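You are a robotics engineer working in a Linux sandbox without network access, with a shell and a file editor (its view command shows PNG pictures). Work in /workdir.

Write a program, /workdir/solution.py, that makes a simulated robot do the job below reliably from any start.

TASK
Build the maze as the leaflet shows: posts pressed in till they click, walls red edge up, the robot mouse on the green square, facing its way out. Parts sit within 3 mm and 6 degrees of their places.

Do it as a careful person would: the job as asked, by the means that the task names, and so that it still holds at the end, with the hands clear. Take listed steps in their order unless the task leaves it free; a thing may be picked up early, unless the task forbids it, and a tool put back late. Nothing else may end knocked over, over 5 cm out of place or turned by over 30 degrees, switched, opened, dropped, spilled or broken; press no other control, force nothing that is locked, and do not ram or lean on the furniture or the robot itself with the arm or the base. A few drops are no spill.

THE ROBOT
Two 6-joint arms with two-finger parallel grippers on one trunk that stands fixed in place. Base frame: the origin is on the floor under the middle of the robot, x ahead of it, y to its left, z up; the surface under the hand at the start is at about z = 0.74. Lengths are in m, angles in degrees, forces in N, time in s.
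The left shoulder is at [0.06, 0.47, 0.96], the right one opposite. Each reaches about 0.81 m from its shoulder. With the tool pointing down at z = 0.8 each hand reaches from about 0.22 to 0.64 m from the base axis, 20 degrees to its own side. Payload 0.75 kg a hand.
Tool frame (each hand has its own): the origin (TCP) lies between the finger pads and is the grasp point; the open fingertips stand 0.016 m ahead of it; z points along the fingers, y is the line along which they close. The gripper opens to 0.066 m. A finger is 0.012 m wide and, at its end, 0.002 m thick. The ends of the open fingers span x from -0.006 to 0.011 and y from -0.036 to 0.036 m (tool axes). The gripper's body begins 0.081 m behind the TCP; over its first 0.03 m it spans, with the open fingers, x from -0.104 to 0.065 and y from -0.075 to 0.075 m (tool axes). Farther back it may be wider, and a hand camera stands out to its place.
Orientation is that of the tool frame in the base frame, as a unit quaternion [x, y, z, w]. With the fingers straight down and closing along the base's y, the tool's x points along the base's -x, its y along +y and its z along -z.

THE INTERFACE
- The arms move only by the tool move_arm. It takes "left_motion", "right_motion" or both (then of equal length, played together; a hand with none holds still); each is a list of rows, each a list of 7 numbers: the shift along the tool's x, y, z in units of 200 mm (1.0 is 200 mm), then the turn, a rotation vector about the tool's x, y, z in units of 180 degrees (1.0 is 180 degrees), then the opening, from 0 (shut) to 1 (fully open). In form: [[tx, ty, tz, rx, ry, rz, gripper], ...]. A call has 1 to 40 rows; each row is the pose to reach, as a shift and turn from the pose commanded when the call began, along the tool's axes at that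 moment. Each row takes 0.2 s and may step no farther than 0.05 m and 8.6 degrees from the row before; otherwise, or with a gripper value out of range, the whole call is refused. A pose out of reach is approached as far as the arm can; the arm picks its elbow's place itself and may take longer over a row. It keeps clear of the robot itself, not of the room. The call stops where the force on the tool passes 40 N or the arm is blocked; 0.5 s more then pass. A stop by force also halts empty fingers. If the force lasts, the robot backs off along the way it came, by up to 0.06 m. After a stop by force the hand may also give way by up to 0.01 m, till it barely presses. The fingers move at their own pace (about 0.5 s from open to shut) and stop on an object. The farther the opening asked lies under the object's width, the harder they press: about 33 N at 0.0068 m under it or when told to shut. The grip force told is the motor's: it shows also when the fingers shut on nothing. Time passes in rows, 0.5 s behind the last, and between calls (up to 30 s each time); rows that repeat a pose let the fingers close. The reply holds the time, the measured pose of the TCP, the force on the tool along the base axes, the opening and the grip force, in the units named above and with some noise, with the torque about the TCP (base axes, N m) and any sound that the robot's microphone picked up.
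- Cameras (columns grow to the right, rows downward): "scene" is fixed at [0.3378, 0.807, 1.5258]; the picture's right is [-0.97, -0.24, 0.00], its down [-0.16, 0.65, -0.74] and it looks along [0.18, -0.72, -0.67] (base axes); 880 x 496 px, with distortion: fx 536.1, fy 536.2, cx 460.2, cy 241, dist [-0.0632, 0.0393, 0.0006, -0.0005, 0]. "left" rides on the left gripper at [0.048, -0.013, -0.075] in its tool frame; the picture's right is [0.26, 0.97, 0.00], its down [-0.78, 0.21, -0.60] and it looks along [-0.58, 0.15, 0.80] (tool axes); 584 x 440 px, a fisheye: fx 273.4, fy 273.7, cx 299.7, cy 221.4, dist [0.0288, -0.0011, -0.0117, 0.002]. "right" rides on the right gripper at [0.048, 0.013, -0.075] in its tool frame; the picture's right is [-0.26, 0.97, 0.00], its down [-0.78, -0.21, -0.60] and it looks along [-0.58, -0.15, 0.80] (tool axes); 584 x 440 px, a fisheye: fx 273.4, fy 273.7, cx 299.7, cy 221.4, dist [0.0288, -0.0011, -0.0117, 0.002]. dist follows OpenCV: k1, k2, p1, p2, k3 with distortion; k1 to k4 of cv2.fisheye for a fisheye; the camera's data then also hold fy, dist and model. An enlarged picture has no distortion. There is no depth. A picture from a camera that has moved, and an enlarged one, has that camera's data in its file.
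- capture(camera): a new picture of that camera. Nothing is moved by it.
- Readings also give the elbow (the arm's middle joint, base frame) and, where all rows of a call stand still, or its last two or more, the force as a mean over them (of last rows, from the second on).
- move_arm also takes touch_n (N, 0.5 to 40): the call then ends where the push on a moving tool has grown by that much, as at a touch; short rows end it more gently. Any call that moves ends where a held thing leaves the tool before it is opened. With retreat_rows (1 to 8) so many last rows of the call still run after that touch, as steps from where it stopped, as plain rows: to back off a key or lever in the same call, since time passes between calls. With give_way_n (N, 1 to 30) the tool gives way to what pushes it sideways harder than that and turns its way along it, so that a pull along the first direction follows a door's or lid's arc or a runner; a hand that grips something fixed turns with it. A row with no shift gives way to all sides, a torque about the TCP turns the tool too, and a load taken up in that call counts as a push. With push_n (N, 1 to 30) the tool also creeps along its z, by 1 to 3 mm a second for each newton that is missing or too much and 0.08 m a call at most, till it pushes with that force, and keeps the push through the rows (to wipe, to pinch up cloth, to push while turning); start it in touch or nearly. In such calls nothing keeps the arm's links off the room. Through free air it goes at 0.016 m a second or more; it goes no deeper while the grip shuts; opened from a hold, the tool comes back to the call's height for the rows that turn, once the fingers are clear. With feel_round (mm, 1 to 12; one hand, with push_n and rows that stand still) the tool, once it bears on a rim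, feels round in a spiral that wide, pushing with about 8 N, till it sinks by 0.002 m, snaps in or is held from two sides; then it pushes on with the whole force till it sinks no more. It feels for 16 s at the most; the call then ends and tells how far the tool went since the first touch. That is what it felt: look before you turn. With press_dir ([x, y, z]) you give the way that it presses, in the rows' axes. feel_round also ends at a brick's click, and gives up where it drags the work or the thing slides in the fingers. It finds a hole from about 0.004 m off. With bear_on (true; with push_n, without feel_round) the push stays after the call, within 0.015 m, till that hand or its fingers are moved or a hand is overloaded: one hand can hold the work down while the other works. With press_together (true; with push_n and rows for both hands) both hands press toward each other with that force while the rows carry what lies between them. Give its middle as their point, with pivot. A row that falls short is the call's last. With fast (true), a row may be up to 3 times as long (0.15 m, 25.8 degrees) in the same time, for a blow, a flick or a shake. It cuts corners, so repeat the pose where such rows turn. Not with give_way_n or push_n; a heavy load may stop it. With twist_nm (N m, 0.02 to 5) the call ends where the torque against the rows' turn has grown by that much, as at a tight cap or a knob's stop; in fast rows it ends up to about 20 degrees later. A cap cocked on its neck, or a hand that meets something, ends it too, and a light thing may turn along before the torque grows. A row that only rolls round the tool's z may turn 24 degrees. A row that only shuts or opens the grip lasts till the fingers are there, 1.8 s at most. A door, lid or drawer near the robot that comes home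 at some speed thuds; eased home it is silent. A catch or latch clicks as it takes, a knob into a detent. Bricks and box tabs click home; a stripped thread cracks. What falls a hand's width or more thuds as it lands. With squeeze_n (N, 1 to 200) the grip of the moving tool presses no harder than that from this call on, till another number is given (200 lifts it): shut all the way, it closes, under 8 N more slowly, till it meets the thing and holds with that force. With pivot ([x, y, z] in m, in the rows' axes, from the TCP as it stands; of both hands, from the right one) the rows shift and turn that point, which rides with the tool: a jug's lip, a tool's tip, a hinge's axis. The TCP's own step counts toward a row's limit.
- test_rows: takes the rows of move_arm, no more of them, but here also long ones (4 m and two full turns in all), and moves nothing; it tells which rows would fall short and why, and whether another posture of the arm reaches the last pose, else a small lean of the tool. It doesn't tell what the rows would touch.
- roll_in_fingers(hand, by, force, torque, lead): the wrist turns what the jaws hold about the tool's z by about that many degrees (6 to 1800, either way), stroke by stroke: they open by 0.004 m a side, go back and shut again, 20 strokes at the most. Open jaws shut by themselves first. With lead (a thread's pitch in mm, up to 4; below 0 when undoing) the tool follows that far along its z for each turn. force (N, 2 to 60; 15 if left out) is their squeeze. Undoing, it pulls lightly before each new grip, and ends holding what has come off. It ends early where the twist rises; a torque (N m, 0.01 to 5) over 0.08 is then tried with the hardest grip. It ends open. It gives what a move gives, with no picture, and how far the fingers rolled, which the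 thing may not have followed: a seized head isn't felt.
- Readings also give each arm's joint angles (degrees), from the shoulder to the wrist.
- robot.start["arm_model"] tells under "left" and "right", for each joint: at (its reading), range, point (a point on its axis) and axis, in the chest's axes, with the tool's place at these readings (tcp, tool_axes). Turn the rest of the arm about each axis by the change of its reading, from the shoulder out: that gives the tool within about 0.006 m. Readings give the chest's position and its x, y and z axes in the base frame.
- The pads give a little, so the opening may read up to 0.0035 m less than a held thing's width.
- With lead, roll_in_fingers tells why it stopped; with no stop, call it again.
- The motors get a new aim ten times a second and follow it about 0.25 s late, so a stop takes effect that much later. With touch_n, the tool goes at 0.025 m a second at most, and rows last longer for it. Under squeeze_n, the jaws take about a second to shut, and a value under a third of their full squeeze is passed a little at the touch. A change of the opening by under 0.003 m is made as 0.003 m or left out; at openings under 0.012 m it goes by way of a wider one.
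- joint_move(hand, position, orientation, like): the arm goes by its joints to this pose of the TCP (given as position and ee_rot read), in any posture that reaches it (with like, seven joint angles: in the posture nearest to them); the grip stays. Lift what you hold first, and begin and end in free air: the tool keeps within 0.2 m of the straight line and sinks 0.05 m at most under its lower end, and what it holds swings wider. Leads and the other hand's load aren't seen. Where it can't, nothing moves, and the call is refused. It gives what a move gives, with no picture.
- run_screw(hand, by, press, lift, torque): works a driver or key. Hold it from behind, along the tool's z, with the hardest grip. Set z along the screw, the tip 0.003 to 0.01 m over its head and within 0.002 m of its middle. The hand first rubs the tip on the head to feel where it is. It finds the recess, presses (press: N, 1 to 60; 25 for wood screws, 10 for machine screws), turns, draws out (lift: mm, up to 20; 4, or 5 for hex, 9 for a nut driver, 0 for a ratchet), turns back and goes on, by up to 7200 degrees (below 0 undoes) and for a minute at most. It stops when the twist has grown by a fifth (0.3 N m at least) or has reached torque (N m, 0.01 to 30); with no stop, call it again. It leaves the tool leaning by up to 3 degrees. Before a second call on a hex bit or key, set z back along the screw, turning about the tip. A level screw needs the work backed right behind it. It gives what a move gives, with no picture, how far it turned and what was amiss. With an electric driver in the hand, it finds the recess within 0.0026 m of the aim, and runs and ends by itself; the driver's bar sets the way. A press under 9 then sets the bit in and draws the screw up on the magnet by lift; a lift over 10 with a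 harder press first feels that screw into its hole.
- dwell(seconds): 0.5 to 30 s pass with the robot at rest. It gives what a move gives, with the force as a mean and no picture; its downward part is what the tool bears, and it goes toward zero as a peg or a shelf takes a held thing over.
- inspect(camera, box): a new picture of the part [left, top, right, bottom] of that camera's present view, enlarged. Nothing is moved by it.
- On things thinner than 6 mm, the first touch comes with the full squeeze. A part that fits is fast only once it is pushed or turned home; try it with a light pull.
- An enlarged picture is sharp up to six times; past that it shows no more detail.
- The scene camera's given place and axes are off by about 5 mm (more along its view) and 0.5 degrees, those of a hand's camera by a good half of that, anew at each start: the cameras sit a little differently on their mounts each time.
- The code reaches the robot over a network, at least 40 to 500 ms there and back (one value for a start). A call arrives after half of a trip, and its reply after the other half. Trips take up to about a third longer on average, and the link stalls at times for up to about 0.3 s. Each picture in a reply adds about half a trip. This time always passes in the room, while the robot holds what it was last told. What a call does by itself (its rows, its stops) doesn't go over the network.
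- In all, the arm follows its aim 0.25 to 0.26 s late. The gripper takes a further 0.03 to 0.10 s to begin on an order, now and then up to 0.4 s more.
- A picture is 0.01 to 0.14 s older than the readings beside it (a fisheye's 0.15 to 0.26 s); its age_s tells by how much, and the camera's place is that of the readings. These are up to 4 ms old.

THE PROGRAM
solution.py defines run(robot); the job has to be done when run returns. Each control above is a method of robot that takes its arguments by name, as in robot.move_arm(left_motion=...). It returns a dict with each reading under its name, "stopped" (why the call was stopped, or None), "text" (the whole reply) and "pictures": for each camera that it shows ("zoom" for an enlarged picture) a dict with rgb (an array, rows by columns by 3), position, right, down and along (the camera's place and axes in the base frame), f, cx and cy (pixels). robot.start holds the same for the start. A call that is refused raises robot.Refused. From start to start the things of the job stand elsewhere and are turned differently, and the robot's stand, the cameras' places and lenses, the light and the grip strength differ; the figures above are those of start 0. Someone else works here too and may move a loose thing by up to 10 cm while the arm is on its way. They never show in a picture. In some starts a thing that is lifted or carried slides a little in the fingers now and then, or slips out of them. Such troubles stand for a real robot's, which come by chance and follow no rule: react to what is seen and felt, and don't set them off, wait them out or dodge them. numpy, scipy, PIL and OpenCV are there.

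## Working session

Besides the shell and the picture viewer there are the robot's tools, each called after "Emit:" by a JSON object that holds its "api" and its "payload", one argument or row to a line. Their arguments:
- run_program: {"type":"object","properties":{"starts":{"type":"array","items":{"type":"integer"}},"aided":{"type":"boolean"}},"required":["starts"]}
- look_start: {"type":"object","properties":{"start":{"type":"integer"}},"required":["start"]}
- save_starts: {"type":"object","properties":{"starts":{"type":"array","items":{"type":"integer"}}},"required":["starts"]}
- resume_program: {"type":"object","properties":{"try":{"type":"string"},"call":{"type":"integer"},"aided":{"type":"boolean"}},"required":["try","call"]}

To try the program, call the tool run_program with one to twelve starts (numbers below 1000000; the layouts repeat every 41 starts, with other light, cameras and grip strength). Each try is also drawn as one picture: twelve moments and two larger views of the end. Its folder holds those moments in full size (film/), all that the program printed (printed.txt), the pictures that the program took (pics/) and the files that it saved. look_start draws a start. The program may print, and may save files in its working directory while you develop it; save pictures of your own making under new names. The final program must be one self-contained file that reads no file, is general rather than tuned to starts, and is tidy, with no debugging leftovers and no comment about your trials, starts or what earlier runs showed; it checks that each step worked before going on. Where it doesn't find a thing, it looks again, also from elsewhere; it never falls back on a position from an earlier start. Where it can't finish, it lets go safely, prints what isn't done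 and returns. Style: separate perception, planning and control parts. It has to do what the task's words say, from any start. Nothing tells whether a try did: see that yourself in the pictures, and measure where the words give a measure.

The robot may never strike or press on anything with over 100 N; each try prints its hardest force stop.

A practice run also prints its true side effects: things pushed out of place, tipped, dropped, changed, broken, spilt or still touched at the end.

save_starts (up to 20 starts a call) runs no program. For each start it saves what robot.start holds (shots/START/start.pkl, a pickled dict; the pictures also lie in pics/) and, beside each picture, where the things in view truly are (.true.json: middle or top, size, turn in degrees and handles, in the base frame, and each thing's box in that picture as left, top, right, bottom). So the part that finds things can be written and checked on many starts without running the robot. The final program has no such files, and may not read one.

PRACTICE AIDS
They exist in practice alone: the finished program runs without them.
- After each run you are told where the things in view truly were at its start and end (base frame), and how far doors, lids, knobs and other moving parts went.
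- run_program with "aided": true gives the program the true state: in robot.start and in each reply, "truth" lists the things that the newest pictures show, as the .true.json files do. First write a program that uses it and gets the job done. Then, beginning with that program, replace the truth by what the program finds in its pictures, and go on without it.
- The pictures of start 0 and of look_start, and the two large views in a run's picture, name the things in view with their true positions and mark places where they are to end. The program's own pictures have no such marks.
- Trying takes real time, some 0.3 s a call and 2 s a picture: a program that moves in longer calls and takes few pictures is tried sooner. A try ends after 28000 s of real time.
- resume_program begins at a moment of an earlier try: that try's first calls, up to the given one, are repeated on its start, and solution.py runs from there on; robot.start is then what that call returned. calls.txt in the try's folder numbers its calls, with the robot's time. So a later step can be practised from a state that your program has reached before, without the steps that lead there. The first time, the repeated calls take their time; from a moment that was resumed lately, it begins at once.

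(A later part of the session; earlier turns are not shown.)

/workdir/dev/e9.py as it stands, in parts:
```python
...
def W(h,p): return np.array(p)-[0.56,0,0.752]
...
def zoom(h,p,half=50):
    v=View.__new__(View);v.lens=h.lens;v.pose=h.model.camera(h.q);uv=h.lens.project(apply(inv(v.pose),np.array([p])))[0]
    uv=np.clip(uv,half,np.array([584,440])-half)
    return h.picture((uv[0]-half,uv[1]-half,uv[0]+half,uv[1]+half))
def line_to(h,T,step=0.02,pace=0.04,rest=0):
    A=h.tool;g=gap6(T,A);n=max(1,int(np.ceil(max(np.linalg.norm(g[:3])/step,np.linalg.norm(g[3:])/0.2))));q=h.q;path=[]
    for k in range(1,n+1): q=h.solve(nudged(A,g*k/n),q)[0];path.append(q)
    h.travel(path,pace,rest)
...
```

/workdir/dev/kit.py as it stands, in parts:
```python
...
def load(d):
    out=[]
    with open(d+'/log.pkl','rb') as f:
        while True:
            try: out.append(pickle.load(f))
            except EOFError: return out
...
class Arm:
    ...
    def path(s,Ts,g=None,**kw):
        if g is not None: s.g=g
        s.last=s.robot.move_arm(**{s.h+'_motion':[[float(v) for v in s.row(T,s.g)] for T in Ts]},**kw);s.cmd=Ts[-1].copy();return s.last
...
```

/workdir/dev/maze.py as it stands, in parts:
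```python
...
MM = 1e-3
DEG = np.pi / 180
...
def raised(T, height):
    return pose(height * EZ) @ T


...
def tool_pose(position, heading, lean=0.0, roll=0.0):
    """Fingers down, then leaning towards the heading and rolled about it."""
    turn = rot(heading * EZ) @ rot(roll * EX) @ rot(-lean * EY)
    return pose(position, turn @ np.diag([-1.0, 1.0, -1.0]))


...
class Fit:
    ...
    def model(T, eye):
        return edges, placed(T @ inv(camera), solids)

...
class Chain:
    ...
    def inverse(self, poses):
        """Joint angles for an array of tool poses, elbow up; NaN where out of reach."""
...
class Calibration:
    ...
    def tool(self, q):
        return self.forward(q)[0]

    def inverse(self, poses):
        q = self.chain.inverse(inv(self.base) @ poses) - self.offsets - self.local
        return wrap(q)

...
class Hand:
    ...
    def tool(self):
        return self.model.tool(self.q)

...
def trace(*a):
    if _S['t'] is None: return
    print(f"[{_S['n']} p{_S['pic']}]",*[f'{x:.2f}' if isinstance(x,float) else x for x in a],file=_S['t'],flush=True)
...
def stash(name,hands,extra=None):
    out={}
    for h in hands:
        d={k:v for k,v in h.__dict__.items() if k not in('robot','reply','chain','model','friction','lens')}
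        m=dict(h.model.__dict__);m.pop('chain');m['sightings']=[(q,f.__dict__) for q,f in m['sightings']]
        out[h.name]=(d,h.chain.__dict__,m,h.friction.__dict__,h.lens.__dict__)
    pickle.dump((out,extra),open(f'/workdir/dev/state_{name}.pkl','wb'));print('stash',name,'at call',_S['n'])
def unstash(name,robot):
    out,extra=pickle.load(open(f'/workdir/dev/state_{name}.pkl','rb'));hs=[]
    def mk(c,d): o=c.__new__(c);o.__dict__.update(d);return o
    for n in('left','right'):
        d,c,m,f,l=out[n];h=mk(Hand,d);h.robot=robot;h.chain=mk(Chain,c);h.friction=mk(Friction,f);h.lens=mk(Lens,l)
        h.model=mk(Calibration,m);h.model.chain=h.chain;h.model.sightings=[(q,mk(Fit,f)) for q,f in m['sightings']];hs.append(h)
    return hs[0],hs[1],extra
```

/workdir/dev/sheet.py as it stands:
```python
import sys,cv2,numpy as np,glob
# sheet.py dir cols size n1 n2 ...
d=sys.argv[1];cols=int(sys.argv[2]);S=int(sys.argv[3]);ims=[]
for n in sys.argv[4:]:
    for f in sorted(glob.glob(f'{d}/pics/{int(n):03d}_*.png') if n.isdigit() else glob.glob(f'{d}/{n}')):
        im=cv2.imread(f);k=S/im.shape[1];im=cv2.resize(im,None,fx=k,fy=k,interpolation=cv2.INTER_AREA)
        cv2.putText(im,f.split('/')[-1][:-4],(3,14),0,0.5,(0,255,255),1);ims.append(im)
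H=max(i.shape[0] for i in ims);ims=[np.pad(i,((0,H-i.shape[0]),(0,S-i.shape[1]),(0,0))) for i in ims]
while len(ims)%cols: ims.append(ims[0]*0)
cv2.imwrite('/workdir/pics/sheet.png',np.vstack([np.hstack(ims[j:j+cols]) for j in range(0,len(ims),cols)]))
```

```bash
cd /workdir && cat src/30_arm.py src/50_control.py
```

```text
# ----------------------------------------------------------------------------
# Arm model: kinematics, calibrated against the board
# ----------------------------------------------------------------------------

JOINTS = [0, 1, 3, 4, 5, 6]


class Chain:
    """Kinematics of one arm in the base frame, by its motors' readings."""

    def __init__(self, model, chest):
        self.rest = np.radians(model["at"])[JOINTS]
        self.points = apply(chest, np.array(model["point"])[JOINTS])
        self.axes = unit(np.array(model["axis"])[JOINTS] @ chest[:3, :3].T)
        self.tool = chest @ pose(model["tcp"], orthonormal(model["tool_axes"]))
        self.low, self.high = np.radians(model["range"])[JOINTS].T

    def forward(self, q):
        """The tool's pose and its Jacobian."""
        T, axes, points = np.eye(4), [], []
        for axis, point, angle in zip(self.axes, self.points, q - self.rest):
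            axes.append(T[:3, :3] @ axis)
            points.append(apply(T, point))
            R = rot(axis * angle)
            T = T @ pose(point - R @ point, R)
        T = T @ self.tool
        return T, np.vstack([np.cross(axes, T[:3, 3] - points).T, np.transpose(axes)])

    def inverse(self, poses):
        """Joint angles for an array of tool poses, elbow up; NaN where out of reach."""
        shoulder, elbow, wrist = self.points[[1, 2, 4]]
        upper, fore = np.linalg.norm(elbow - shoulder), np.linalg.norm(wrist - elbow)
        reach = poses[:, :3, 3] - np.linalg.norm(self.tool[:3, 3] - wrist) * poses[:, :3, 2] - shoulder
        length = np.linalg.norm(reach, axis=1)
        slope = np.arccos(reach[:, 2] / length)
        with np.errstate(invalid="ignore"):
            lift = slope - np.arccos((length ** 2 + upper ** 2 - fore ** 2) / (2 * length * upper))
            pitch = slope + np.arccos((length ** 2 + fore ** 2 - upper ** 2) / (2 * length * fore))
        swing = np.arctan2(reach[:, 1], reach[:, 0])
        lift -= self.rest[2] - np.arccos(unit(elbow - shoulder) @ unit(wrist - elbow))
        R = Rotation.from_euler("ZY", np.nan_to_num(np.c_[swing, pitch])).as_matrix().transpose(0, 2, 1) @ poses[:, :3, :3]
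        hand = np.sign(self.axes[0, 2])
        return np.c_[hand * swing, lift, pitch - lift, hand * np.arctan2(R[:, 1, 2], R[:, 0, 2]),
                     np.arccos(np.clip(R[:, 2, 2], -1, 1)), hand * np.arctan2(R[:, 2, 1], -R[:, 2, 0])]

    def angles(self, T, near, precision):
        """Joint angles from a pose reading and the coarser joint readings."""
        q, weight = near.copy(), 1 / np.r_[[0.12 * MM] * 3, [precision] * 3]
        for _ in range(2):
            F, J = self.forward(q)
            A = np.vstack([J * weight[:, None], np.eye(6) / (0.1 * DEG)])
            q += np.linalg.lstsq(A, np.r_[gap6(T, F) * weight, (near - q) / (0.1 * DEG)], rcond=None)[0]
        return q


class Calibration:
    """Where the tool and its camera truly are in the board frame.

    The unknowns are the joints' offsets, the camera's seat on the hand and
    the base's place in the board frame.
    """

    DOUBT = np.r_[np.array([1, 1, 1, 4, 4, 4]) * DEG, [4 * MM] * 3, [0.4 * DEG] * 3,
                  [50 * MM] * 3, 0.3 * DEG, 0.3 * DEG, 10 * DEG]
    PLAY = np.array([0.08, 0.04, 0.06, 0.1, 0.1, 0.1]) * DEG

    def __init__(self, chain, mount):
        self.chain, self.told_mount = chain, mount
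        self.sightings = []
        self.restart(np.eye(4))

    def restart(self, base):
        self.first_base, self.values = base, np.zeros(18)
        self.sightings.clear()
        self._unpack()

    def _unpack(self):
        self.offsets = self.values[:6]
        self.mount = self.told_mount @ exp6(self.values[6:12])
        self.base = exp6(self.values[12:]) @ self.first_base
        self.local = np.zeros(6)

    def forward(self, q):
        T, J = self.chain.forward(q + self.offsets + self.local)
        return self.base @ T, np.kron(np.eye(2), self.base[:3, :3]) @ J

    def tool(self, q):
        return self.forward(q)[0]

    def inverse(self, poses):
        q = self.chain.inverse(inv(self.base) @ poses) - self.offsets - self.local
        return wrap(q)

    def camera(self, q):
        return self.tool(q) @ self.mount

    def _camera_equations(self, q, fit):
        tool, J = self.forward(q)
        camera = tool @ self.mount
        lever = np.eye(6)
        lever[:3, 3:] = np.cross(np.eye(3), camera[:3, 3] - tool[:3, 3]).T
        about_origin = np.eye(6)
        about_origin[:3, 3:] = np.cross(np.eye(3), camera[:3, 3]).T
        joints = lever @ J
        noise = 4 * np.linalg.inv(fit.information + 1e-3 * np.eye(6)) + (joints * self.PLAY ** 2) @ joints.T
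        slopes = np.hstack([joints, np.kron(np.eye(2), camera[:3, :3]), about_origin])
        return gap6(fit.pose, camera), slopes, np.linalg.inv(noise)

    def add(self, q, fit):
        """Take in a sighting of the board and solve for the unknowns anew."""
        self.sightings.append((q, fit))
        for _ in range(4 if len(self.sightings) < 10 else 1):
            self._unpack()
            A, b = np.diag(1 / self.DOUBT ** 2), -self.values / self.DOUBT ** 2
            for sighting in self.sightings:
                gap, slopes, weight = self._camera_equations(*sighting)
                weight = weight / (1 + gap @ weight @ gap / 60) if len(self.sightings) > 4 else weight
                A, b = A + slopes.T @ weight @ slopes, b + slopes.T @ weight @ gap
            self.values = self.values + np.linalg.solve(A, b)
        self._unpack()
        gap, slopes, weight = self._camera_equations(q, fit)
        self.local = self.PLAY ** 2 * (slopes[:, :6].T @ weight @ gap)

    def solve(self, goal, q, low, high, lever=0.05):
        """Joint angles within bounds that come nearest to the goal, and the gap left."""
        weight = np.r_[1, 1, 1, [lever] * 3]
        q = np.clip(q, low, high)
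        for _ in range(40):
            T, J = self.forward(q)
            gap = gap6(goal, T)
            J, free = J * weight[:, None], np.ones(6, bool)
            for _ in range(2):
                A = J * free
                step = np.linalg.solve(A.T @ A + 2e-6 * np.eye(6), A.T @ (gap * weight))
                free &= ~(((q <= low) & (step < 0)) | ((q >= high) & (step > 0)))
            if np.abs(step).max() < 1e-5:
                break
            q = np.clip(q + step * min(1, 0.4 / np.abs(step).max()), low, high)
        return q, gap


# ----------------------------------------------------------------------------
# Control
# ----------------------------------------------------------------------------

FULL_OPENING = 66 * MM
CUBE = np.array(list(itertools.product(np.linspace(-1, 1, 17), repeat=3)))


class Friction:
    """A joint moves only once its aim leads it by its sag plus or minus its drag."""

    STIFFNESS = np.array([0.75, 2.06, 2.07, 0.17, 0.65, 0.18]) / DEG
    DRAG = np.array([0.29, 0.8, 0.42, 0.2, 0.18, 0.2]) * DEG
    BIAS = np.array([0, 0, 0.15, 0, 0, 0])

    def __init__(self):
        self.sag = np.array([0, -1.35, -0.8, 0, -0.15, 0]) * DEG
        self.count = 0

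    def follow(self, q, aims):
        return np.clip(q, aims - self.sag - self.DRAG, aims - self.sag + self.DRAG)

    def learn(self, step, lead, torques, turned):
        """Update the sag from a free move; a turn of the tool calls for a fresh estimate."""
        strain = np.clip((torques - self.BIAS) / self.STIFFNESS, -1.1 * self.DRAG, 1.1 * self.DRAG)
        if not turned:
            strain = np.where(np.abs(step) > 0.25 * DEG, np.sign(step) * self.DRAG, strain)
        self.count = 1 if turned else min(self.count + 1, 3)
        self.sag[1:] += (lead - strain - self.sag)[1:] / self.count


class Hand:
    """One arm with its gripper and camera, steered joint by joint."""

    def __init__(self, robot, name):
        start = robot.start
        self.robot, self.name = robot, name
        self.side = 1 if name == "left" else -1
        chest = pose(start["chest position"], orthonormal(start["chest axes"]))
        self.chain = Chain(start["arm_model"][name], chest)
        self.low = self.chain.low + np.array([5, 5, 20, 8, 113, 8]) * DEG
        self.high = self.chain.high - np.array([5, 1, 10, 8, 6, 8]) * DEG
        self.read(start)
        picture = start["pictures"][name]
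        self.lens = Lens(picture)
        self.model = Calibration(self.chain, inv(self.told) @ View(picture).told)
        self.friction = Friction()
        self.opening = FULL_OPENING
        self.aim = self.q.copy()

    def read(self, reply):
        def value(key):
            return reply[f"{self.name}_{key}"]

        self.reply = reply
        self.told = pose(value("position"), Rotation.from_quat(value("ee_rot")).as_matrix())
        self.q = self.chain.angles(self.told, np.radians(value("joint angles"))[JOINTS], 0.06 * DEG)
        self.width = value("grip_width")
        self.force = np.array(reply.get(f"{self.name}_mean force", value("force")))
        J = self.chain.forward(self.q)[1]
        wrist, G = -J[3:, 3:].T @ value("wrist_torque"), np.linalg.inv(J.T)[:3]
        self.torques = np.r_[-np.linalg.solve(G[:, :3], self.force + G[:, 3:] @ wrist), wrist]

    @property
    def tool(self):
        return self.model.tool(self.q)

    def solve(self, goal, near=None):
        return self.model.solve(goal, self.q if near is None else near, self.low, self.high)

    def jump(self, T):
        """Go to a pose in the base frame; this also fixes what the arm is told."""
        self.read(self.robot.joint_move(hand=self.name, position=T[:3, 3].tolist(),
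                                        orientation=Rotation.from_matrix(T[:3, :3]).as_quat().tolist()))
        self.aim = self.q.copy()
        for _ in range(4):
            F, J = self.chain.forward(self.aim)
            self.aim += np.linalg.solve(J, gap6(T, F))

    def play(self, aims, pace=0.04, rest=0, free=True, **options):
        """Lead the joints through the aims, in rows of at most pace metres."""
        steps, q = [], self.aim
        for aim in aims:
            aim = np.clip(aim, self.low - 6 * DEG, self.high + 0.9 * DEG)
            count = 1
            while True:
                path = np.linspace(q, aim, count + 1)
                poses = [self.chain.forward(p)[0] for p in path]
                gaps = np.array([gap6(a, b) for a, b in zip(poses, poses[1:])])
                excess = max(np.linalg.norm(gaps[:, :3], axis=1).max() / pace,
                             np.linalg.norm(gaps[:, 3:], axis=1).max() / min(8.3 * DEG, pace / 0.2))
                if excess <= 1:
                    break
                count = max(count + 1, int(count * excess))
            steps += list(path[1:])
            q = aim
        steps += steps[-1:] * rest
        for first in range(0, len(steps), 40):
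            batch, before = steps[first:first + 40], self.q
            command = self.chain.forward(self.aim)[0]
            rows = [np.r_[log6(inv(command) @ self.chain.forward(aim)[0]) / np.repeat([0.2, np.pi], 3),
                          self.opening / FULL_OPENING].tolist() for aim in batch]
            reply = self.robot.move_arm(**{f"{self.name}_motion": rows}, **options)
            self.read(reply)
            self.aim = batch[-1]
            if reply["stopped"] or "out of reach" in reply["text"]:
                raise Trouble(f"the {self.name} arm was held up: {reply['stopped']} {reply['text'][-500:]}")
            if free:
                self.friction.learn(self.q - before, self.aim - self.q, self.torques, np.abs(rows[-1][3:6]).max() > 1e-4)

    def travel(self, path, pace=0.04, rest=0):
        """Go through joint positions without looking at the result."""
        aims, q = [], self.q
        for goal in path:
            aims.append(goal + self.friction.sag + Friction.DRAG * np.tanh((goal - q) / (0.3 * DEG)))
            q = goal
        self.play(aims, pace, rest)

    def steer(self, point, goal, weights=(1, 1, 0.4), **options):
        """Shift the command, without turning it, so that a point on the tool comes to the goal."""
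        T, J = self.model.forward(self.q)
        here = apply(T, point)
        effect = J[:3] + np.cross(J[3:].T, here - T[:3, 3]).T
        command, K = self.chain.forward(self.aim)
        linked = np.vstack([np.eye(3), -np.linalg.solve(K[3:, 3:], K[3:, :3])])
        best, span = np.zeros(3), 2.5 * DEG + 6 * np.linalg.norm(goal - here)
        for _ in range(4):
            trials = best + span * CUBE
            moves = self.friction.follow(self.q, self.aim + trials @ linked.T) - self.q
            misses = (here + moves @ effect.T - goal) * weights
            best = trials[((misses ** 2).sum(1) + 1e-4 * (trials ** 2).sum(1)).argmin()]
            span /= 4
        aim = self.aim + linked @ best
        for _ in range(2):
            F, K = self.chain.forward(aim)
            aim[3:] += np.linalg.solve(K[3:, 3:], gap6(command, F)[3:])
        self.play([aim], **options)

    def grip(self, opening, **options):
        self.opening = opening
        self.play([self.aim], rest=1, free=False, **options)

    def picture(self, window=None):
        """A picture from this hand's camera, enlarged to the window if one is given."""
        if window is None:
            view = View(self.robot.capture(camera=self.name)["pictures"][self.name])
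        else:
            view = View(self.robot.inspect(camera=self.name, box=[int(v) for v in window])["pictures"]["zoom"])
        self.q = self.chain.angles(view.told @ inv(self.model.told_mount), self.q, 0.03 * DEG)
        view.pose = self.model.camera(self.q)
        return view
```

```bash
cd /workdir && cat dev/common.py dev/util.py dev/hooks.py dev/build.py dev/show.sh dev/ov.py; sed -n '/^def run/,$p' dev/e9.py
```

```text
WIDE=(150,30,450,330)
def calibrate(h):
    rng=np.random.default_rng(0)
    view=h.picture();h.model.restart(np.eye(4));view.pose=view.told
    best=None
    for B in guess_board(view,0.74):
        for k in range(4):
            view.pose=inv(B)@view.told
            if k: view.pose=nudged(view.pose,np.r_[rng.normal(size=3)*0.006,rng.normal(size=3)*0.02])
            f=register([view],RIM_SOLIDS,0.03,0.1,(16,16,10,6,3))
            trace('guess',log6(B),f.agree,f.seen)
            if best is None or f.agree>best.agree: best=f
    base=best.pose@inv(view.told);base=upright(base[:3,3],yaw_of(base))
    base[:3,3]+=best.pose[:3,3]-(base@view.told)[:3,3]
    h.model.restart(base);h.model.add(h.q,best)
    s=h.side
    for p,hd,ln in[((-.12,.12,.16),-40,10),((-.1,.1,.13),-5,20),((-.08,.1,.13),-80,25),((-.08,.05,.12),-85,50),((-.04,.04,.12),-40,50),((-.04,.1,.12),0,45),((-.12,.1,.11),-20,-10),((-.06,.14,.12),-110,10),((-.1,.05,.11),-45,25)]:
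        q,gap=h.solve(tool_pose(np.array(p)*[1,s,1],s*hd*DEG,ln*DEG))
        h.travel([q],rest=3)
        v=h.picture();p0=v.pose
        f=register([v],RIM_SOLIDS,0.02,0.1,(16,10,6,3));z=h.picture(WIDE);v.pose=z.pose=f.pose
        f=register([v,z],RIM_SOLIDS,0.02,0.1,(4,3))
        h.model.add(h.q,f)
        trace('cal',gap[:3]/MM,f.agree,f.seen,gap6(f.pose,p0)[:3]/MM,gap6(f.pose,p0)[3:]/DEG,h.model.local/DEG,(q-h.q)/DEG)
    m=h.model;trace('calib',m.offsets/DEG,m.values[6:9]/MM,m.values[9:12]/DEG,log6(inv(m.base))[:3]/MM,log6(inv(m.base))[3:]/DEG)
def home(h): return tool_pose((0.36,0.27*h.side,0.99),-35*DEG*h.side,10*DEG)
def W(h,p): return np.array(p)-[0.56,0,0.752]
def look_pose(h,target,offset):
    # camera looks at target from offset
    d=-unit(np.array(offset,float));best=None
    for lean in np.arange(-20,100,5):
      for hd in np.arange(-180,180,10):
        T=tool_pose((0,0,0),hd*DEG,lean*DEG);C=T@h.model.mount
        if C[:3,2]@d<0.99: continue
        T[:3,3]=target+offset-C[:3,3]
        q,g=h.solve(T);c=np.linalg.norm(g[:3])*100+np.linalg.norm(g[3:])+0.01*np.abs(q-h.q).sum()+5*(1-C[:3,2]@d)
        if best is None or c<best[0]: best=(c,q,T,hd,lean)
    trace('look',best[0],best[3:]);return best[1]
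def zoom(h,p,half=50):
    v=View.__new__(View);v.lens=h.lens;v.pose=h.model.camera(h.q);uv=h.lens.project(apply(inv(v.pose),np.array([p])))[0]
    uv=np.clip(uv,half,np.array([584,440])-half)
    return h.picture((uv[0]-half,uv[1]-half,uv[0]+half,uv[1]+half))
def line_to(h,T,step=0.02,pace=0.04,rest=0):
    A=h.tool;g=gap6(T,A);n=max(1,int(np.ceil(max(np.linalg.norm(g[:3])/step,np.linalg.norm(g[3:])/0.2))));q=h.q;path=[]
    for k in range(1,n+1): q=h.solve(nudged(A,g*k/n),q)[0];path.append(q)
    h.travel(path,pace,rest)
def hover(h,pt,goal,tol=0.6*MM,n=6,zt=2*MM):
    for k in range(n):
        e=apply(h.tool,pt)-goal;trace(' hov',e/MM)
        if np.hypot(*e[:2])<tol and abs(e[2])<zt: return
        h.steer(pt,goal)
def posts(robot): return [t for t in robot.truth if t['name']=='maze post']
PINCH=np.array([3.2*MM,0,15.5*MM])
def pinch_pose(p,hd,ln,roll=0): return tool_pose(p,hd*DEG,ln*DEG,roll*DEG)@pose(-PINCH)
def near_truth(robot,name,h,p):
    c=[t for t in robot.truth if t['name']==name]
    if not c: return None
    t=min(c,key=lambda t:np.linalg.norm(W(h,t['centre'])-p));return (t['centre'],t['yaw'],t['tilt'])
def watch(h,target,hd,ln,dist=0.2,ang=12):
    T=tool_pose((0,0,0),hd*DEG,ln*DEG);d=T[:3,:3]@np.array([-np.sin(ang*DEG),0,np.cos(ang*DEG)])
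    T[:3,3]=target-dist*d-(T@h.model.mount)[:3,3];q,g=h.solve(T);trace('watch',g[:3]/MM,g[3:]/DEG);h.travel([q],rest=3)
def see_post(h,P,half=40):
    v=zoom(h,P,half);best=None
    for d in itertools.product((-3*MM,0,3*MM),repeat=2):
        f=fit_edges([v],upright(P-HEIGHT*EZ+[*d,0]),lambda T,e:(post_top(3),[]),[3*MM,3*MM,0.3*MM,.005,.005,.05],(30,15,8,4))
        if best is None or f.agree>best.agree: best=f
    trace('post',best.agree,best.seen,log6(best.pose)*1000);return apply(best.pose,HEIGHT*EZ)
def fingers(w):
    out=[]
    for s in(1,-1):
        P=np.array([(x,y,z) for x0,x1,y0,y1,z in[(-2.5,9,0,2.5,17),(-31,34,6,27,-50),(-31,34,6,27,-60)] for x in(x0,x1) for y in(y0,y1)])*MM;P[:,1]=s*(P[:,1]+w/2);out.append(Solid(P))
    return out
def look_held(h,H,E,S,n=8,fixed=[],spread=[.001,.001,.001,.02,.02,.02]):
    v=h.picture(WIDE);v.blinds=placed(h.tool,fingers(h.width))
    f=register([v],RIM_SOLIDS+placed(h.tool@H,S)+fixed,1.0*MM,0.3*DEG,(5,3));g=gap6(f.pose,v.pose)
    h.model.add(h.q,f);v.pose=h.model.camera(h.q);v.blinds=placed(h.tool,fingers(h.width))
    best=None;rng=np.random.default_rng(0)
    for k in range(n):
        b=fit_edges([v],nudged(h.tool@H,rng.normal(size=6)*spread*(k>0)),lambda T,e:(E,placed(T,S)+RIM_SOLIDS+fixed),[.003]*3+[.1]*3,(12,7,4,3))
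        if best is None or b.agree>best.agree: best=b
    N=inv(h.tool)@best.pose;d=gap6(N,H)
    trace('held',f.agree,f.seen,g[:3]/MM,'|',best.agree,best.seen,best.pose[:3,3]/MM,log6(best.pose)[3:]/DEG,'slip',d[:3]/MM,d[3:]/DEG)
    return N
def push(h,F,dz=0,rest=1):
    pass
def push_aim(h,pt,F,q=None,drag=1.0):
    q=h.q if q is None else q
    T,J=h.model.forward(q);here=apply(T,pt);effect=J[:3]+np.cross(J[3:].T,here-T[:3,3]).T
    tau=effect.T@F;lead=tau/Friction.STIFFNESS
    return q+h.friction.sag+lead+drag*Friction.DRAG*np.tanh(lead/(0.5*Friction.DRAG))
def see(h,T0,E,S,half=70,n=6,at=0.02):
    v=zoom(h,apply(T0,at*EZ),half);v.blinds=placed(h.tool,fingers(h.width));best=None;rng=np.random.default_rng(0)
    for k in range(n):
        f=fit_edges([v],nudged(T0,rng.normal(size=6)*[.002,.002,0,0,0,.02]*(k>0)),lambda T,e:(E,placed(T,S)),[5*MM,5*MM,1*MM,.005,.005,.1],(20,12,6,3))
        if best is None or f.agree>best.agree: best=f
    trace('see',best.agree,best.seen,best.pose[:3,3]/MM,log6(best.pose)[3:]/DEG);return best.pose
def go(h,T,**k):
    q=h.model.inverse(T[None])[0];trace('go',q/DEG);h.travel([q],**k)
def wall_grasp(x,depth,ln,phi):
    return tool_pose((x*MM,0,HEIGHT-depth*MM),0,ln*DEG)@pose((0,0,0),rot(phi*DEG*EX))@pose(-PINCH)
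import pickle, os, time
np.set_printoptions(suppress=True,precision=2,linewidth=200)
_S={'f':None,'n':0,'pic':0,'t':None,'clock':0}
def trace(*a):
    if _S['t'] is None: return
    print(f"[{_S['n']} p{_S['pic']}]",*[f'{x:.2f}' if isinstance(x,float) else x for x in a],file=_S['t'],flush=True)
def keep(name,obj):
    if _S['f']: pickle.dump(('keep',name,obj),_S['f']);_S['f'].flush()
def vdump(v):
    return dict(pic=v.pic,pose=v.pose,blinds=v.blinds)
_vi=View.__init__
def _vi2(s,p): _vi(s,p);s.pic=p.get('n')
View.__init__=_vi2
class Log:
    def __init__(s,robot):
        s.r=robot;s.start=robot.start;s.Refused=robot.Refused;_S['f']=open('log.pkl','wb');_S['t']=open('trace.txt','w');s.put('start',{},robot.start)
    def put(s,name,kw,r):
        d=dict(r)
        for k,v in d.get('pictures',{}).items():
            if name!='start': _S['pic']+=1
            v['n']=_S['pic']
        if 'pictures' in d: d['pictures']={k:{a:b for a,b in v.items() if a!='rgb'} for k,v in d['pictures'].items()}
        pickle.dump((name,kw,d),_S['f']);_S['f'].flush()
        if 'truth' in r: s.truth=r['truth']
        if name!='start':
            ex=[l for l in r.get('text','').split('\n') if not l.startswith(('clock','left_','right_','chest','left joints','right joints')) and 'times; it has' not in l and l.strip()]
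            if name in('capture',): ex=[]
            if ex or r.get('stopped'): trace('TEXT',name,r.get('stopped'),ex)
    def __getattr__(s,name):
        def f(**kw):
            r=getattr(s.r,name)(**kw);_S['n']+=1;s.put(name,kw,r);return r
        return f
def loadlog(d):
    out=[]
    with open(d+'/log.pkl','rb') as f:
        while True:
            try: out.append(pickle.load(f))
            except EOFError: return out
def picfiles(d):
    import glob
    return [None]+[f for f in sorted(glob.glob(d+'/pics/*.png'),key=lambda f:int(f.split('/')[-1].split('_')[0])) if not f.split('/')[-1].startswith('000_')]
def loadview(d,n,T=None,blinds=()):
    import json
    f=picfiles(d)[n];p=json.load(open(f[:-4]+'.json'));p['rgb']=cv2.imread(f)[:,:,::-1].copy();p['n']=n;v=View(p)
    if T is not None: v.pose=T
    v.blinds=list(blinds)
    return v
def stash(name,hands,extra=None):
    out={}
    for h in hands:
        d={k:v for k,v in h.__dict__.items() if k not in('robot','reply','chain','model','friction','lens')}
        m=dict(h.model.__dict__);m.pop('chain');m['sightings']=[(q,f.__dict__) for q,f in m['sightings']]
        out[h.name]=(d,h.chain.__dict__,m,h.friction.__dict__,h.lens.__dict__)
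    pickle.dump((out,extra),open(f'/workdir/dev/state_{name}.pkl','wb'));print('stash',name,'at call',_S['n'])
def unstash(name,robot):
    out,extra=pickle.load(open(f'/workdir/dev/state_{name}.pkl','rb'));hs=[]
    def mk(c,d): o=c.__new__(c);o.__dict__.update(d);return o
    for n in('left','right'):
        d,c,m,f,l=out[n];h=mk(Hand,d);h.robot=robot;h.chain=mk(Chain,c);h.friction=mk(Friction,f);h.lens=mk(Lens,l)
        h.model=mk(Calibration,m);h.model.chain=h.chain;h.model.sightings=[(q,mk(Fit,f)) for q,f in m['sightings']];hs.append(h)
    return hs[0],hs[1],extra
import sys,glob,re
# build.py final | dev | testfile
src=''.join(open(f).read() for f in sorted(glob.glob('/workdir/src/[0-9]*.py')))
mode=sys.argv[1]
open('/workdir/dev/maze.py','w').write(src+'\n'+open('/workdir/dev/hooks.py').read())
if mode=='final':
    src=''.join(l for l in src.splitlines(True) if not l.rstrip().endswith('# dbg'))
else:
    src+='\n'+open('/workdir/dev/hooks.py').read()
    if mode!='dev': src+='\n'+open(mode).read()
    src+='\n_run=run\ndef run(robot):\n    _run(Log(robot))\n'
open('/workdir/solution.py','w').write(src)
#!/bin/bash
# show.sh RUNNUMBER NPICS [COLS SIZE]
d=$(ls -d /workdir/runs/$1_* | head -1)
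cut -c1-260 $d/trace.txt | tail -${LINES_MAX:-70}
if [ "$2" -gt 0 ]; then python3 /workdir/dev/sheet.py $d ${3:-3} ${4:-500} $(ls $d/pics/*.png | xargs -n1 basename | cut -d_ -f1 | sort -n | tail -$2); fi
import sys;sys.path.insert(0,'/workdir/dev')
from maze import *
import glob
def rundir(n): return sorted(glob.glob(f'/workdir/runs/{int(n):03d}_*'))[0]
def views_of(d,hands):
    "all hand views with calibrated pose"
    lg=loadlog(d);pf=picfiles(d);out=[];last=None
    n=sum(1 for x in lg if x[0] in('capture','inspect'));off=len(pf)-1-n;k=0
    for name,kw,r in lg:
        if name in('capture','inspect'):
            k+=1;v=loadview(d,k+off);v.cam=kw['camera'];v.last=last
            if v.cam in hands:
                h=hands[v.cam];q=np.radians(last[f'{v.cam}_joint angles'])[JOINTS]
                q=h.chain.angles(v.told@inv(h.model.told_mount),q,0.03*DEG);v.pose=h.model.camera(q);v.tool=h.model.tool(q);v.q=q
            out.append(v)
        elif name!='keep' and 'left_position' in r: last=r
    return out
def poly(im,v,pts,col=(0,255,0),closed=True):
    uv=v.pixels(np.array(pts))[0];cv2.polylines(im,[np.round(uv*8).astype(np.int32)],closed,col,1,cv2.LINE_AA,3)
def img(v,g=0.7): return np.clip(255*(v.image/255)**g,0,255).astype(np.uint8)[:,:,::-1].copy()
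def dots(im,v,pts,col=(0,255,0)):
    for u in v.pixels(np.array(pts))[0]: cv2.circle(im,tuple(int(x) for x in np.round(u*8)),8,col,-1,cv2.LINE_AA,3)
def save(ims,cols=3):
    H=max(i.shape[0] for i in ims);Wd=max(i.shape[1] for i in ims);ims=[np.pad(i,((0,H-i.shape[0]),(0,Wd-i.shape[1]),(0,0))) for i in ims]
    while len(ims)%cols: ims.append(ims[0]*0)
    cv2.imwrite('/workdir/pics/sheet.png',np.vstack([np.hstack(ims[j:j+cols]) for j in range(0,len(ims),cols)]))
exec(open('/workdir/dev/util.py').read())
def crop(im,c,r,k): c=np.round(c).astype(int);p=np.pad(im,((r,r),(r,r),(0,0)));return cv2.resize(p[c[1]:c[1]+2*r,c[0]:c[0]+2*r],None,fx=k,fy=k,interpolation=cv2.INTER_CUBIC)
def overlay(v,T,E,S,centre,r=110,k=4,reach=3,g=0.7):
    c=np.round(v.pixels(np.array([centre]))[0][0]);im=crop(img(v,g),c,r,k);e=moved(T,E)
    vis=~hidden(e[:,:3],v.pose[:3,3],placed(T,S)+v.blinds);idx,pl,nr,n=find_edges(v,e,placed(T,S),reach)
    f=lambda u:tuple(int(x) for x in np.round(((u-c+r+0.5)*k-0.5)*8))
    for u in v.pixels(e[vis,:3])[0]: cv2.circle(im,f(u),12,(0,255,0),-1,cv2.LINE_AA,3)
    for u in pl: cv2.circle(im,f(u),10,(255,0,255),-1,cv2.LINE_AA,3)
    return im
def run(robot):
    L,R,truth=unstash('cal0',robot)
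    def shot(h,p,hd,ln,half,dist=0.2,ang=15):
        T=tool_pose((0,0,0),hd*DEG,ln*DEG);d=T[:3,:3]@np.array([-np.sin(ang*DEG),0,np.cos(ang*DEG)])
        T[:3,3]=p-dist*d-(T@h.model.mount)[:3,3];q=h.model.inverse(T[None])[0];trace(q/DEG,T[:3,3]/MM)
        up=T.copy();up[2,3]=0.17;line_to(h,raised(h.tool,0.17-h.tool[2,3]));line_to(h,up);line_to(h,T,rest=4);zoom(h,p,half)
    shot(R,W(R,[0.344,-0.26,0.757]),0,55,80)
    zoom(R,W(R,[0.338,-0.22,0.745]),25)
    B=W(L,[0.645,0.265,0.772]);M=W(L,[0.603,0.413,0.756])
    shot(L,B,-10,55,50,0.22);shot(L,B,-60,40,50,0.22)
    shot(L,M,0,-10,55);shot(L,M,40,55,55,0.22);shot(L,M,-50,55,55,0.22);shot(L,M,-10,35,55)
```

View /workdir/start0/pics/000_scene.png

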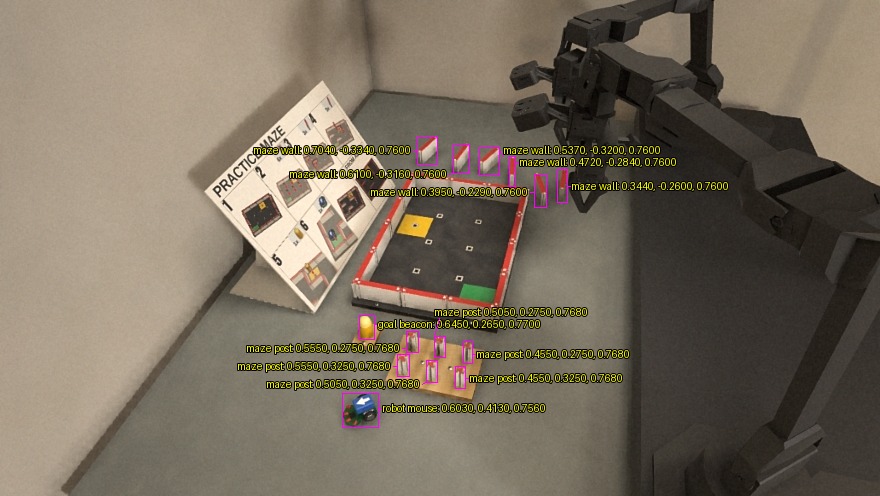

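```bash
cd /workdir && python3 - <<'E'
import json
d=json.load(open('shots/0/pics/000_scene.true.json')) if __import__('os').path.exists('shots/0/pics/000_scene.true.json') else None
import glob;print(glob.glob('shots/0/**',recursive=True))
if d:
  for t in (d if isinstance(d,list) else d.get('things',d)): print(t)
E
```

```text
['shots/0/', 'shots/0/start.pkl', 'shots/0/pics', 'shots/0/pics/000_scene.png', 'shots/0/pics/000_left.json', 'shots/0/pics/000_left.png', 'shots/0/pics/000_scene.json', 'shots/0/pics/000_scene.true.json', 'shots/0/pics/000_right.true.json', 'shots/0/pics/000_right.png', 'shots/0/pics/000_left.true.json', 'shots/0/pics/000_right.json']
{'name': 'maze wall', 'centre': [0.344, -0.26, 0.76], 'size': [0.082, 0.012, 0.04], 'yaw': -89.0, 'tilt': 0, 'foot_top_z': [0.74, 0.78], 'box': [557, 169, 567, 202]}
{'name': 'maze wall', 'centre': [0.395, -0.229, 0.76], 'size': [0.082, 0.012, 0.04], 'yaw': -70.0, 'tilt': 0, 'foot_top_z': [0.74, 0.78], 'box': [534, 174, 546, 207]}
{'name': 'maze wall', 'centre': [0.472, -0.284, 0.76], 'size': [0.082, 0.012, 0.04], 'yaw': -82.0, 'tilt': 0, 'foot_top_z': [0.74, 0.78], 'box': [509, 156, 515, 186]}
{'name': 'maze wall', 'centre': [0.537, -0.32, 0.76], 'size': [0.082, 0.012, 0.04], 'yaw': -111.0, 'tilt': 0, 'foot_top_z': [0.74, 0.78], 'box': [479, 147, 499, 175]}
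{'name': 'maze wall', 'centre': [0.61, -0.316, 0.76], 'size': [0.082, 0.012, 0.04], 'yaw': -99.0, 'tilt': 0, 'foot_top_z': [0.74, 0.78], 'box': [453, 144, 469, 173]}
{'name': 'maze wall', 'centre': [0.704, -0.334, 0.76], 'size': [0.082, 0.012, 0.04], 'yaw': -105.0, 'tilt': 0, 'foot_top_z': [0.74, 0.78], 'box': [417, 136, 437, 164]}
{'name': 'goal beacon', 'centre': [0.645, 0.265, 0.77], 'size': [0.024, 0.024, 0.055], 'yaw': 90.0, 'tilt': 0, 'foot_top_z': [0.743, 0.798], 'box': [359, 315, 374, 339]}
{'name': 'robot mouse', 'centre': [0.603, 0.413, 0.756], 'size': [0.041, 0.053, 0.032], 'yaw': -50.0, 'tilt': 0, 'foot_top_z': [0.74, 0.772], 'box': [342, 393, 378, 427]}
{'name': 'maze post', 'centre': [0.455, 0.325, 0.768], 'size': [0.014, 0.014, 0.049], 'yaw': -90.0, 'tilt': 0, 'foot_top_z': [0.743, 0.792], 'box': [455, 366, 465, 388]}
{'name': 'maze post', 'centre': [0.505, 0.325, 0.768], 'size': [0.014, 0.014, 0.049], 'yaw': -90.0, 'tilt': 0, 'foot_top_z': [0.743, 0.792], 'box': [426, 360, 437, 382]}
{'name': 'maze post', 'centre': [0.555, 0.325, 0.768], 'size': [0.014, 0.014, 0.049], 'yaw': -90.0, 'tilt': 0, 'foot_top_z': [0.743, 0.792], 'box': [397, 354, 409, 376]}
{'name': 'maze post', 'centre': [0.455, 0.275, 0.768], 'size': [0.014, 0.014, 0.049], 'yaw': -90.0, 'tilt': 0, 'foot_top_z': [0.743, 0.792], 'box': [463, 341, 472, 363]}
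{'name': 'maze post', 'centre': [0.505, 0.275, 0.768], 'size': [0.014, 0.014, 0.049], 'yaw': -90.0, 'tilt': 0, 'foot_top_z': [0.743, 0.792], 'box': [434, 336, 445, 357]}
{'name': 'maze post', 'centre': [0.555, 0.275, 0.768], 'size': [0.014, 0.014, 0.049], 'yaw': -90.0, 'tilt': 0, 'foot_top_z': [0.743, 0.792], 'box': [406, 331, 418, 352]}
```

```bash
cd /workdir && cat dev/common.py dev/util.py > dev/e9.py && cat >> dev/e9.py <<'E'
def run(robot):
    L,R,truth=unstash('cal0',robot)
    def shot(h,p,hd,ln,half,dist=0.2,ang=15):
        T=tool_pose((0,0,0),hd*DEG,ln*DEG);d=T[:3,:3]@np.array([-np.sin(ang*DEG),0,np.cos(ang*DEG)])
        T[:3,3]=p-dist*d-(T@h.model.mount)[:3,3];q=h.model.inverse(T[None])[0];trace(q/DEG,T[:3,3]/MM)
        up=T.copy();up[2,3]=0.17;line_to(h,raised(h.tool,0.17-h.tool[2,3]));line_to(h,up);line_to(h,T,rest=4);zoom(h,p,half)
    shot(R,W(R,[0.537,-0.32,0.757]),-15,55,80)
    zoom(R,W(R,[0.537-0.0147,-0.32-0.0383,0.745]),25)
    zoom(R,W(R,[0.537+0.0147,-0.32+0.0383,0.745]),25)
    B=W(L,[0.645,0.265,0.772]);M=W(L,[0.603,0.413,0.756])
    shot(L,B,-10,55,50,0.22);shot(L,B,-60,40,50,0.22)
    shot(L,M,0,-10,55);shot(L,M,40,55,55,0.22);shot(L,M,-50,55,55,0.22);shot(L,M,-10,35,55)
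E
python3 dev/build.py dev/e9.py
```

```text
(no output)
```

Emit:
{"api": "resume_program", "payload": {
  "try": "runs/019_start0",
  "call": 64,
  "aided": true
}}

```text
start 0: the program crashed; ended at 87 s after 15 calls; force stops 0; side effects: none; picture: runs/032_start0/film.png
truly, at the start (base frame, m): maze wall middle [0.344, -0.26, 0.76], turned -89.0 degrees; maze wall middle [0.395, -0.229, 0.76], turned -70.0 degrees; maze wall middle [0.472, -0.284, 0.76], turned -82.0 degrees; maze wall middle [0.537, -0.32, 0.76], turned -111.0 degrees; maze wall middle [0.61, -0.316, 0.76], turned -99.0 degrees; maze wall middle [0.704, -0.334, 0.76], turned -105.0 degrees; goal beacon middle [0.645, 0.265, 0.77], turned 90.0 degrees; robot mouse middle [0.603, 0.413, 0.756], turned -50.0 degrees; maze post middle [0.455, 0.325, 0.768], turned -90.0 degrees; maze post middle [0.505, 0.325, 0.768], turned -90.0 degrees; maze post middle [0.555, 0.325, 0.768], turned -90.0 degrees; maze post middle [0.455, 0.275, 0.768], turned -90.0 degrees; maze post middle [0.505, 0.275, 0.768], turned -90.0 degrees; maze post middle [0.555, 0.275, 0.768], turned -90.0 degrees
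truly, at the end (base frame, m): maze wall middle [0.344, -0.26, 0.76], turned -89.0 degrees; maze wall middle [0.395, -0.229, 0.76], turned -70.0 degrees; maze wall middle [0.472, -0.284, 0.76], turned -82.0 degrees; maze wall middle [0.537, -0.32, 0.76], turned -111.0 degrees; maze wall middle [0.61, -0.316, 0.76], turned -99.0 degrees; maze wall middle [0.704, -0.334, 0.76], turned -105.0 degrees; goal beacon middle [0.645, 0.265, 0.77], turned 90.0 degrees; robot mouse middle [0.603, 0.413, 0.756], turned -50.0 degrees; maze post middle [0.455, 0.325, 0.768], turned -90.0 degrees; maze post middle [0.505, 0.325, 0.768], turned -90.0 degrees; maze post middle [0.555, 0.325, 0.768], turned -90.0 degrees; maze post middle [0.455, 0.275, 0.768], turned -90.0 degrees; maze post middle [0.505, 0.275, 0.768], turned -90.0 degrees; maze post middle [0.555, 0.275, 0.768], turned -90.0 degrees; leaflet middle [0.85, 0.022, 0.873], turned -93.0 degrees
Traceback (most recent call last):
  File "solution.py", line 899, in run
    _run(Log(robot))
    ~~~~^^^^^^^^^^^^
  File "solution.py", line 895, in run
    shot(L,M,0,-10,55);shot(L,M,40,55,55,0.22);shot(L,M,-50,55,55,0.22);shot(L,M,-10,35,55)
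    ~~~~^^^^^^^^^^^^^^
  File "solution.py", line 889, in shot
    up=T.copy();up[2,3]=0.17;line_to(h,raised(h.tool,0.17-h.tool[2,3]));line_to(h,up);line_to(h,T,rest=4);zoom(h,p,half)
                             ~~~~~~~^^^^^^^^^^^^^^^^^^^^^^^^^^^^^^^^^^^
  File "solution.py", line 829, in line_to
    h.travel(path,pace,rest)
    ~~~~~~~~^^^^^^^^^^^^^^^^
  File "solution.py", line 686, in travel
    self.play(aims, pace, rest)
    ~~~~~~~~~^^^^^^^^^^^^^^^^^^
  File "solution.py", line 676, in play
    raise Trouble(f"the {self.name} arm was held up: {reply['stopped']} {reply['text'][-500:]}")
<run_path>.Trouble: the left arm was held up: None  0.009 m and 6.0 degrees)
right_position: [0.4458, -0.3061, 0.8225]
right_ee_rot: [0.115, 0.879, -0.058, 0.459]
right_force: [0.1, -0.3, 3.2]
right_wrist_torque: [0.0, 0.07, 0.09]
right_grip_width: 0.066
right_finger_force: 0.1
right_joint angles: [42.1, 24.5, 0.0, 130.3, -103.3, 44.8, 149.7]
right_elbow: [0.1931, -0.3502, 1.208]
left joints allow a turn about the tool's z of: [290.0, -70.0]
chest position: [0.0001, -0.0001, 0.9601]
chest axes: [[1.0, 0.0, 0.0], [0.0, 1.0, 0.0], [0.0, 0.0, 1.0]]
```

```bash
cd /workdir && dev/show.sh 032 5 3 580
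```

```text
[0 p0] [  42.23   24.17  130.5  -102.96   44.68  148.99] [-115.53 -307.73   70.86]
[6 p3] [  24.37   25.28  119.94 -149.02   25.81  158.39] [-27.81 297.66  93.53]
[10 p4] [  0.96  37.3   80.    46.16  53.31 -86.9 ] [ 49.01 352.49 121.25]
[14 p5] [  4.37    nan    nan 174.17 173.1  177.85] [ 62.03 425.58 120.98]
[15 p5] TEXT move_arm None ["left hand out of reach, approached as far as the arm can: row 2 (row 2: the arm can't take that pose from this posture; short by 0.009 m and 6.0 degrees)"]
```

View /workdir/pics/sheet.png

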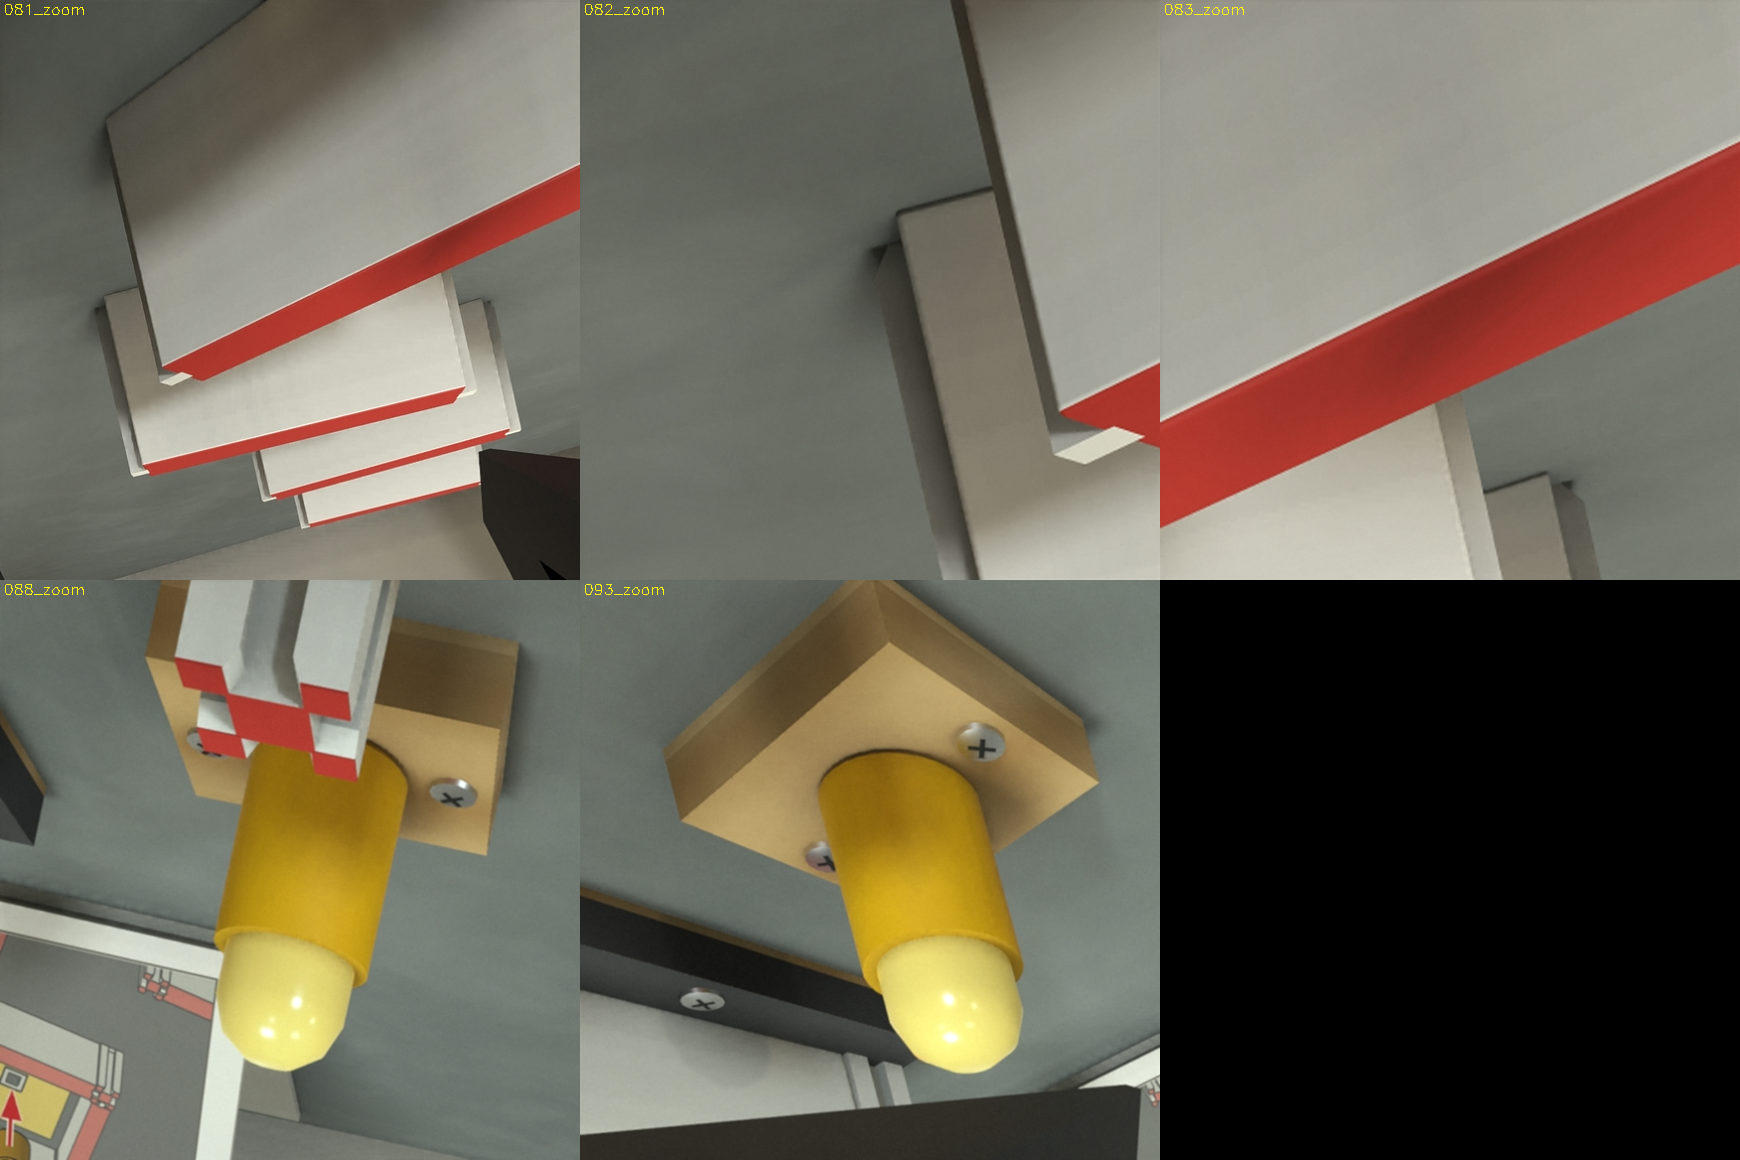

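```bash
cd /workdir && cat dev/common.py dev/util.py > dev/e9.py && cat >> dev/e9.py <<'E'
def run(robot):
    L,R,truth=unstash('cal0',robot)
    def shot(h,p,hd,ln,half,dist=0.2,ang=15):
        T=tool_pose((0,0,0),hd*DEG,ln*DEG);d=T[:3,:3]@np.array([-np.sin(ang*DEG),0,np.cos(ang*DEG)])
        T[:3,3]=p-dist*d-(T@h.model.mount)[:3,3];q=h.model.inverse(T[None])[0];trace(q/DEG,T[:3,3]/MM)
        if not(np.all(q>h.low) and np.all(q<h.high)): trace('skip');return
        up=T.copy();up[2,3]=0.15;line_to(h,raised(h.tool,0.15-h.tool[2,3]));line_to(h,up);line_to(h,T,rest=4);zoom(h,p,half)
    M=W(L,[0.603,0.413,0.756])
    shot(L,M,-10,5,60,0.16,20);shot(L,M,-10,25,60,0.18,20);shot(L,M,40,50,55,0.2);shot(L,M,85,45,55,0.2);shot(L,M,-50,50,55,0.2);shot(L,M,-100,40,55,0.2)
    stash('mouse',[L,R])
E
python3 dev/build.py dev/e9.py
```

```text
(no output)
```

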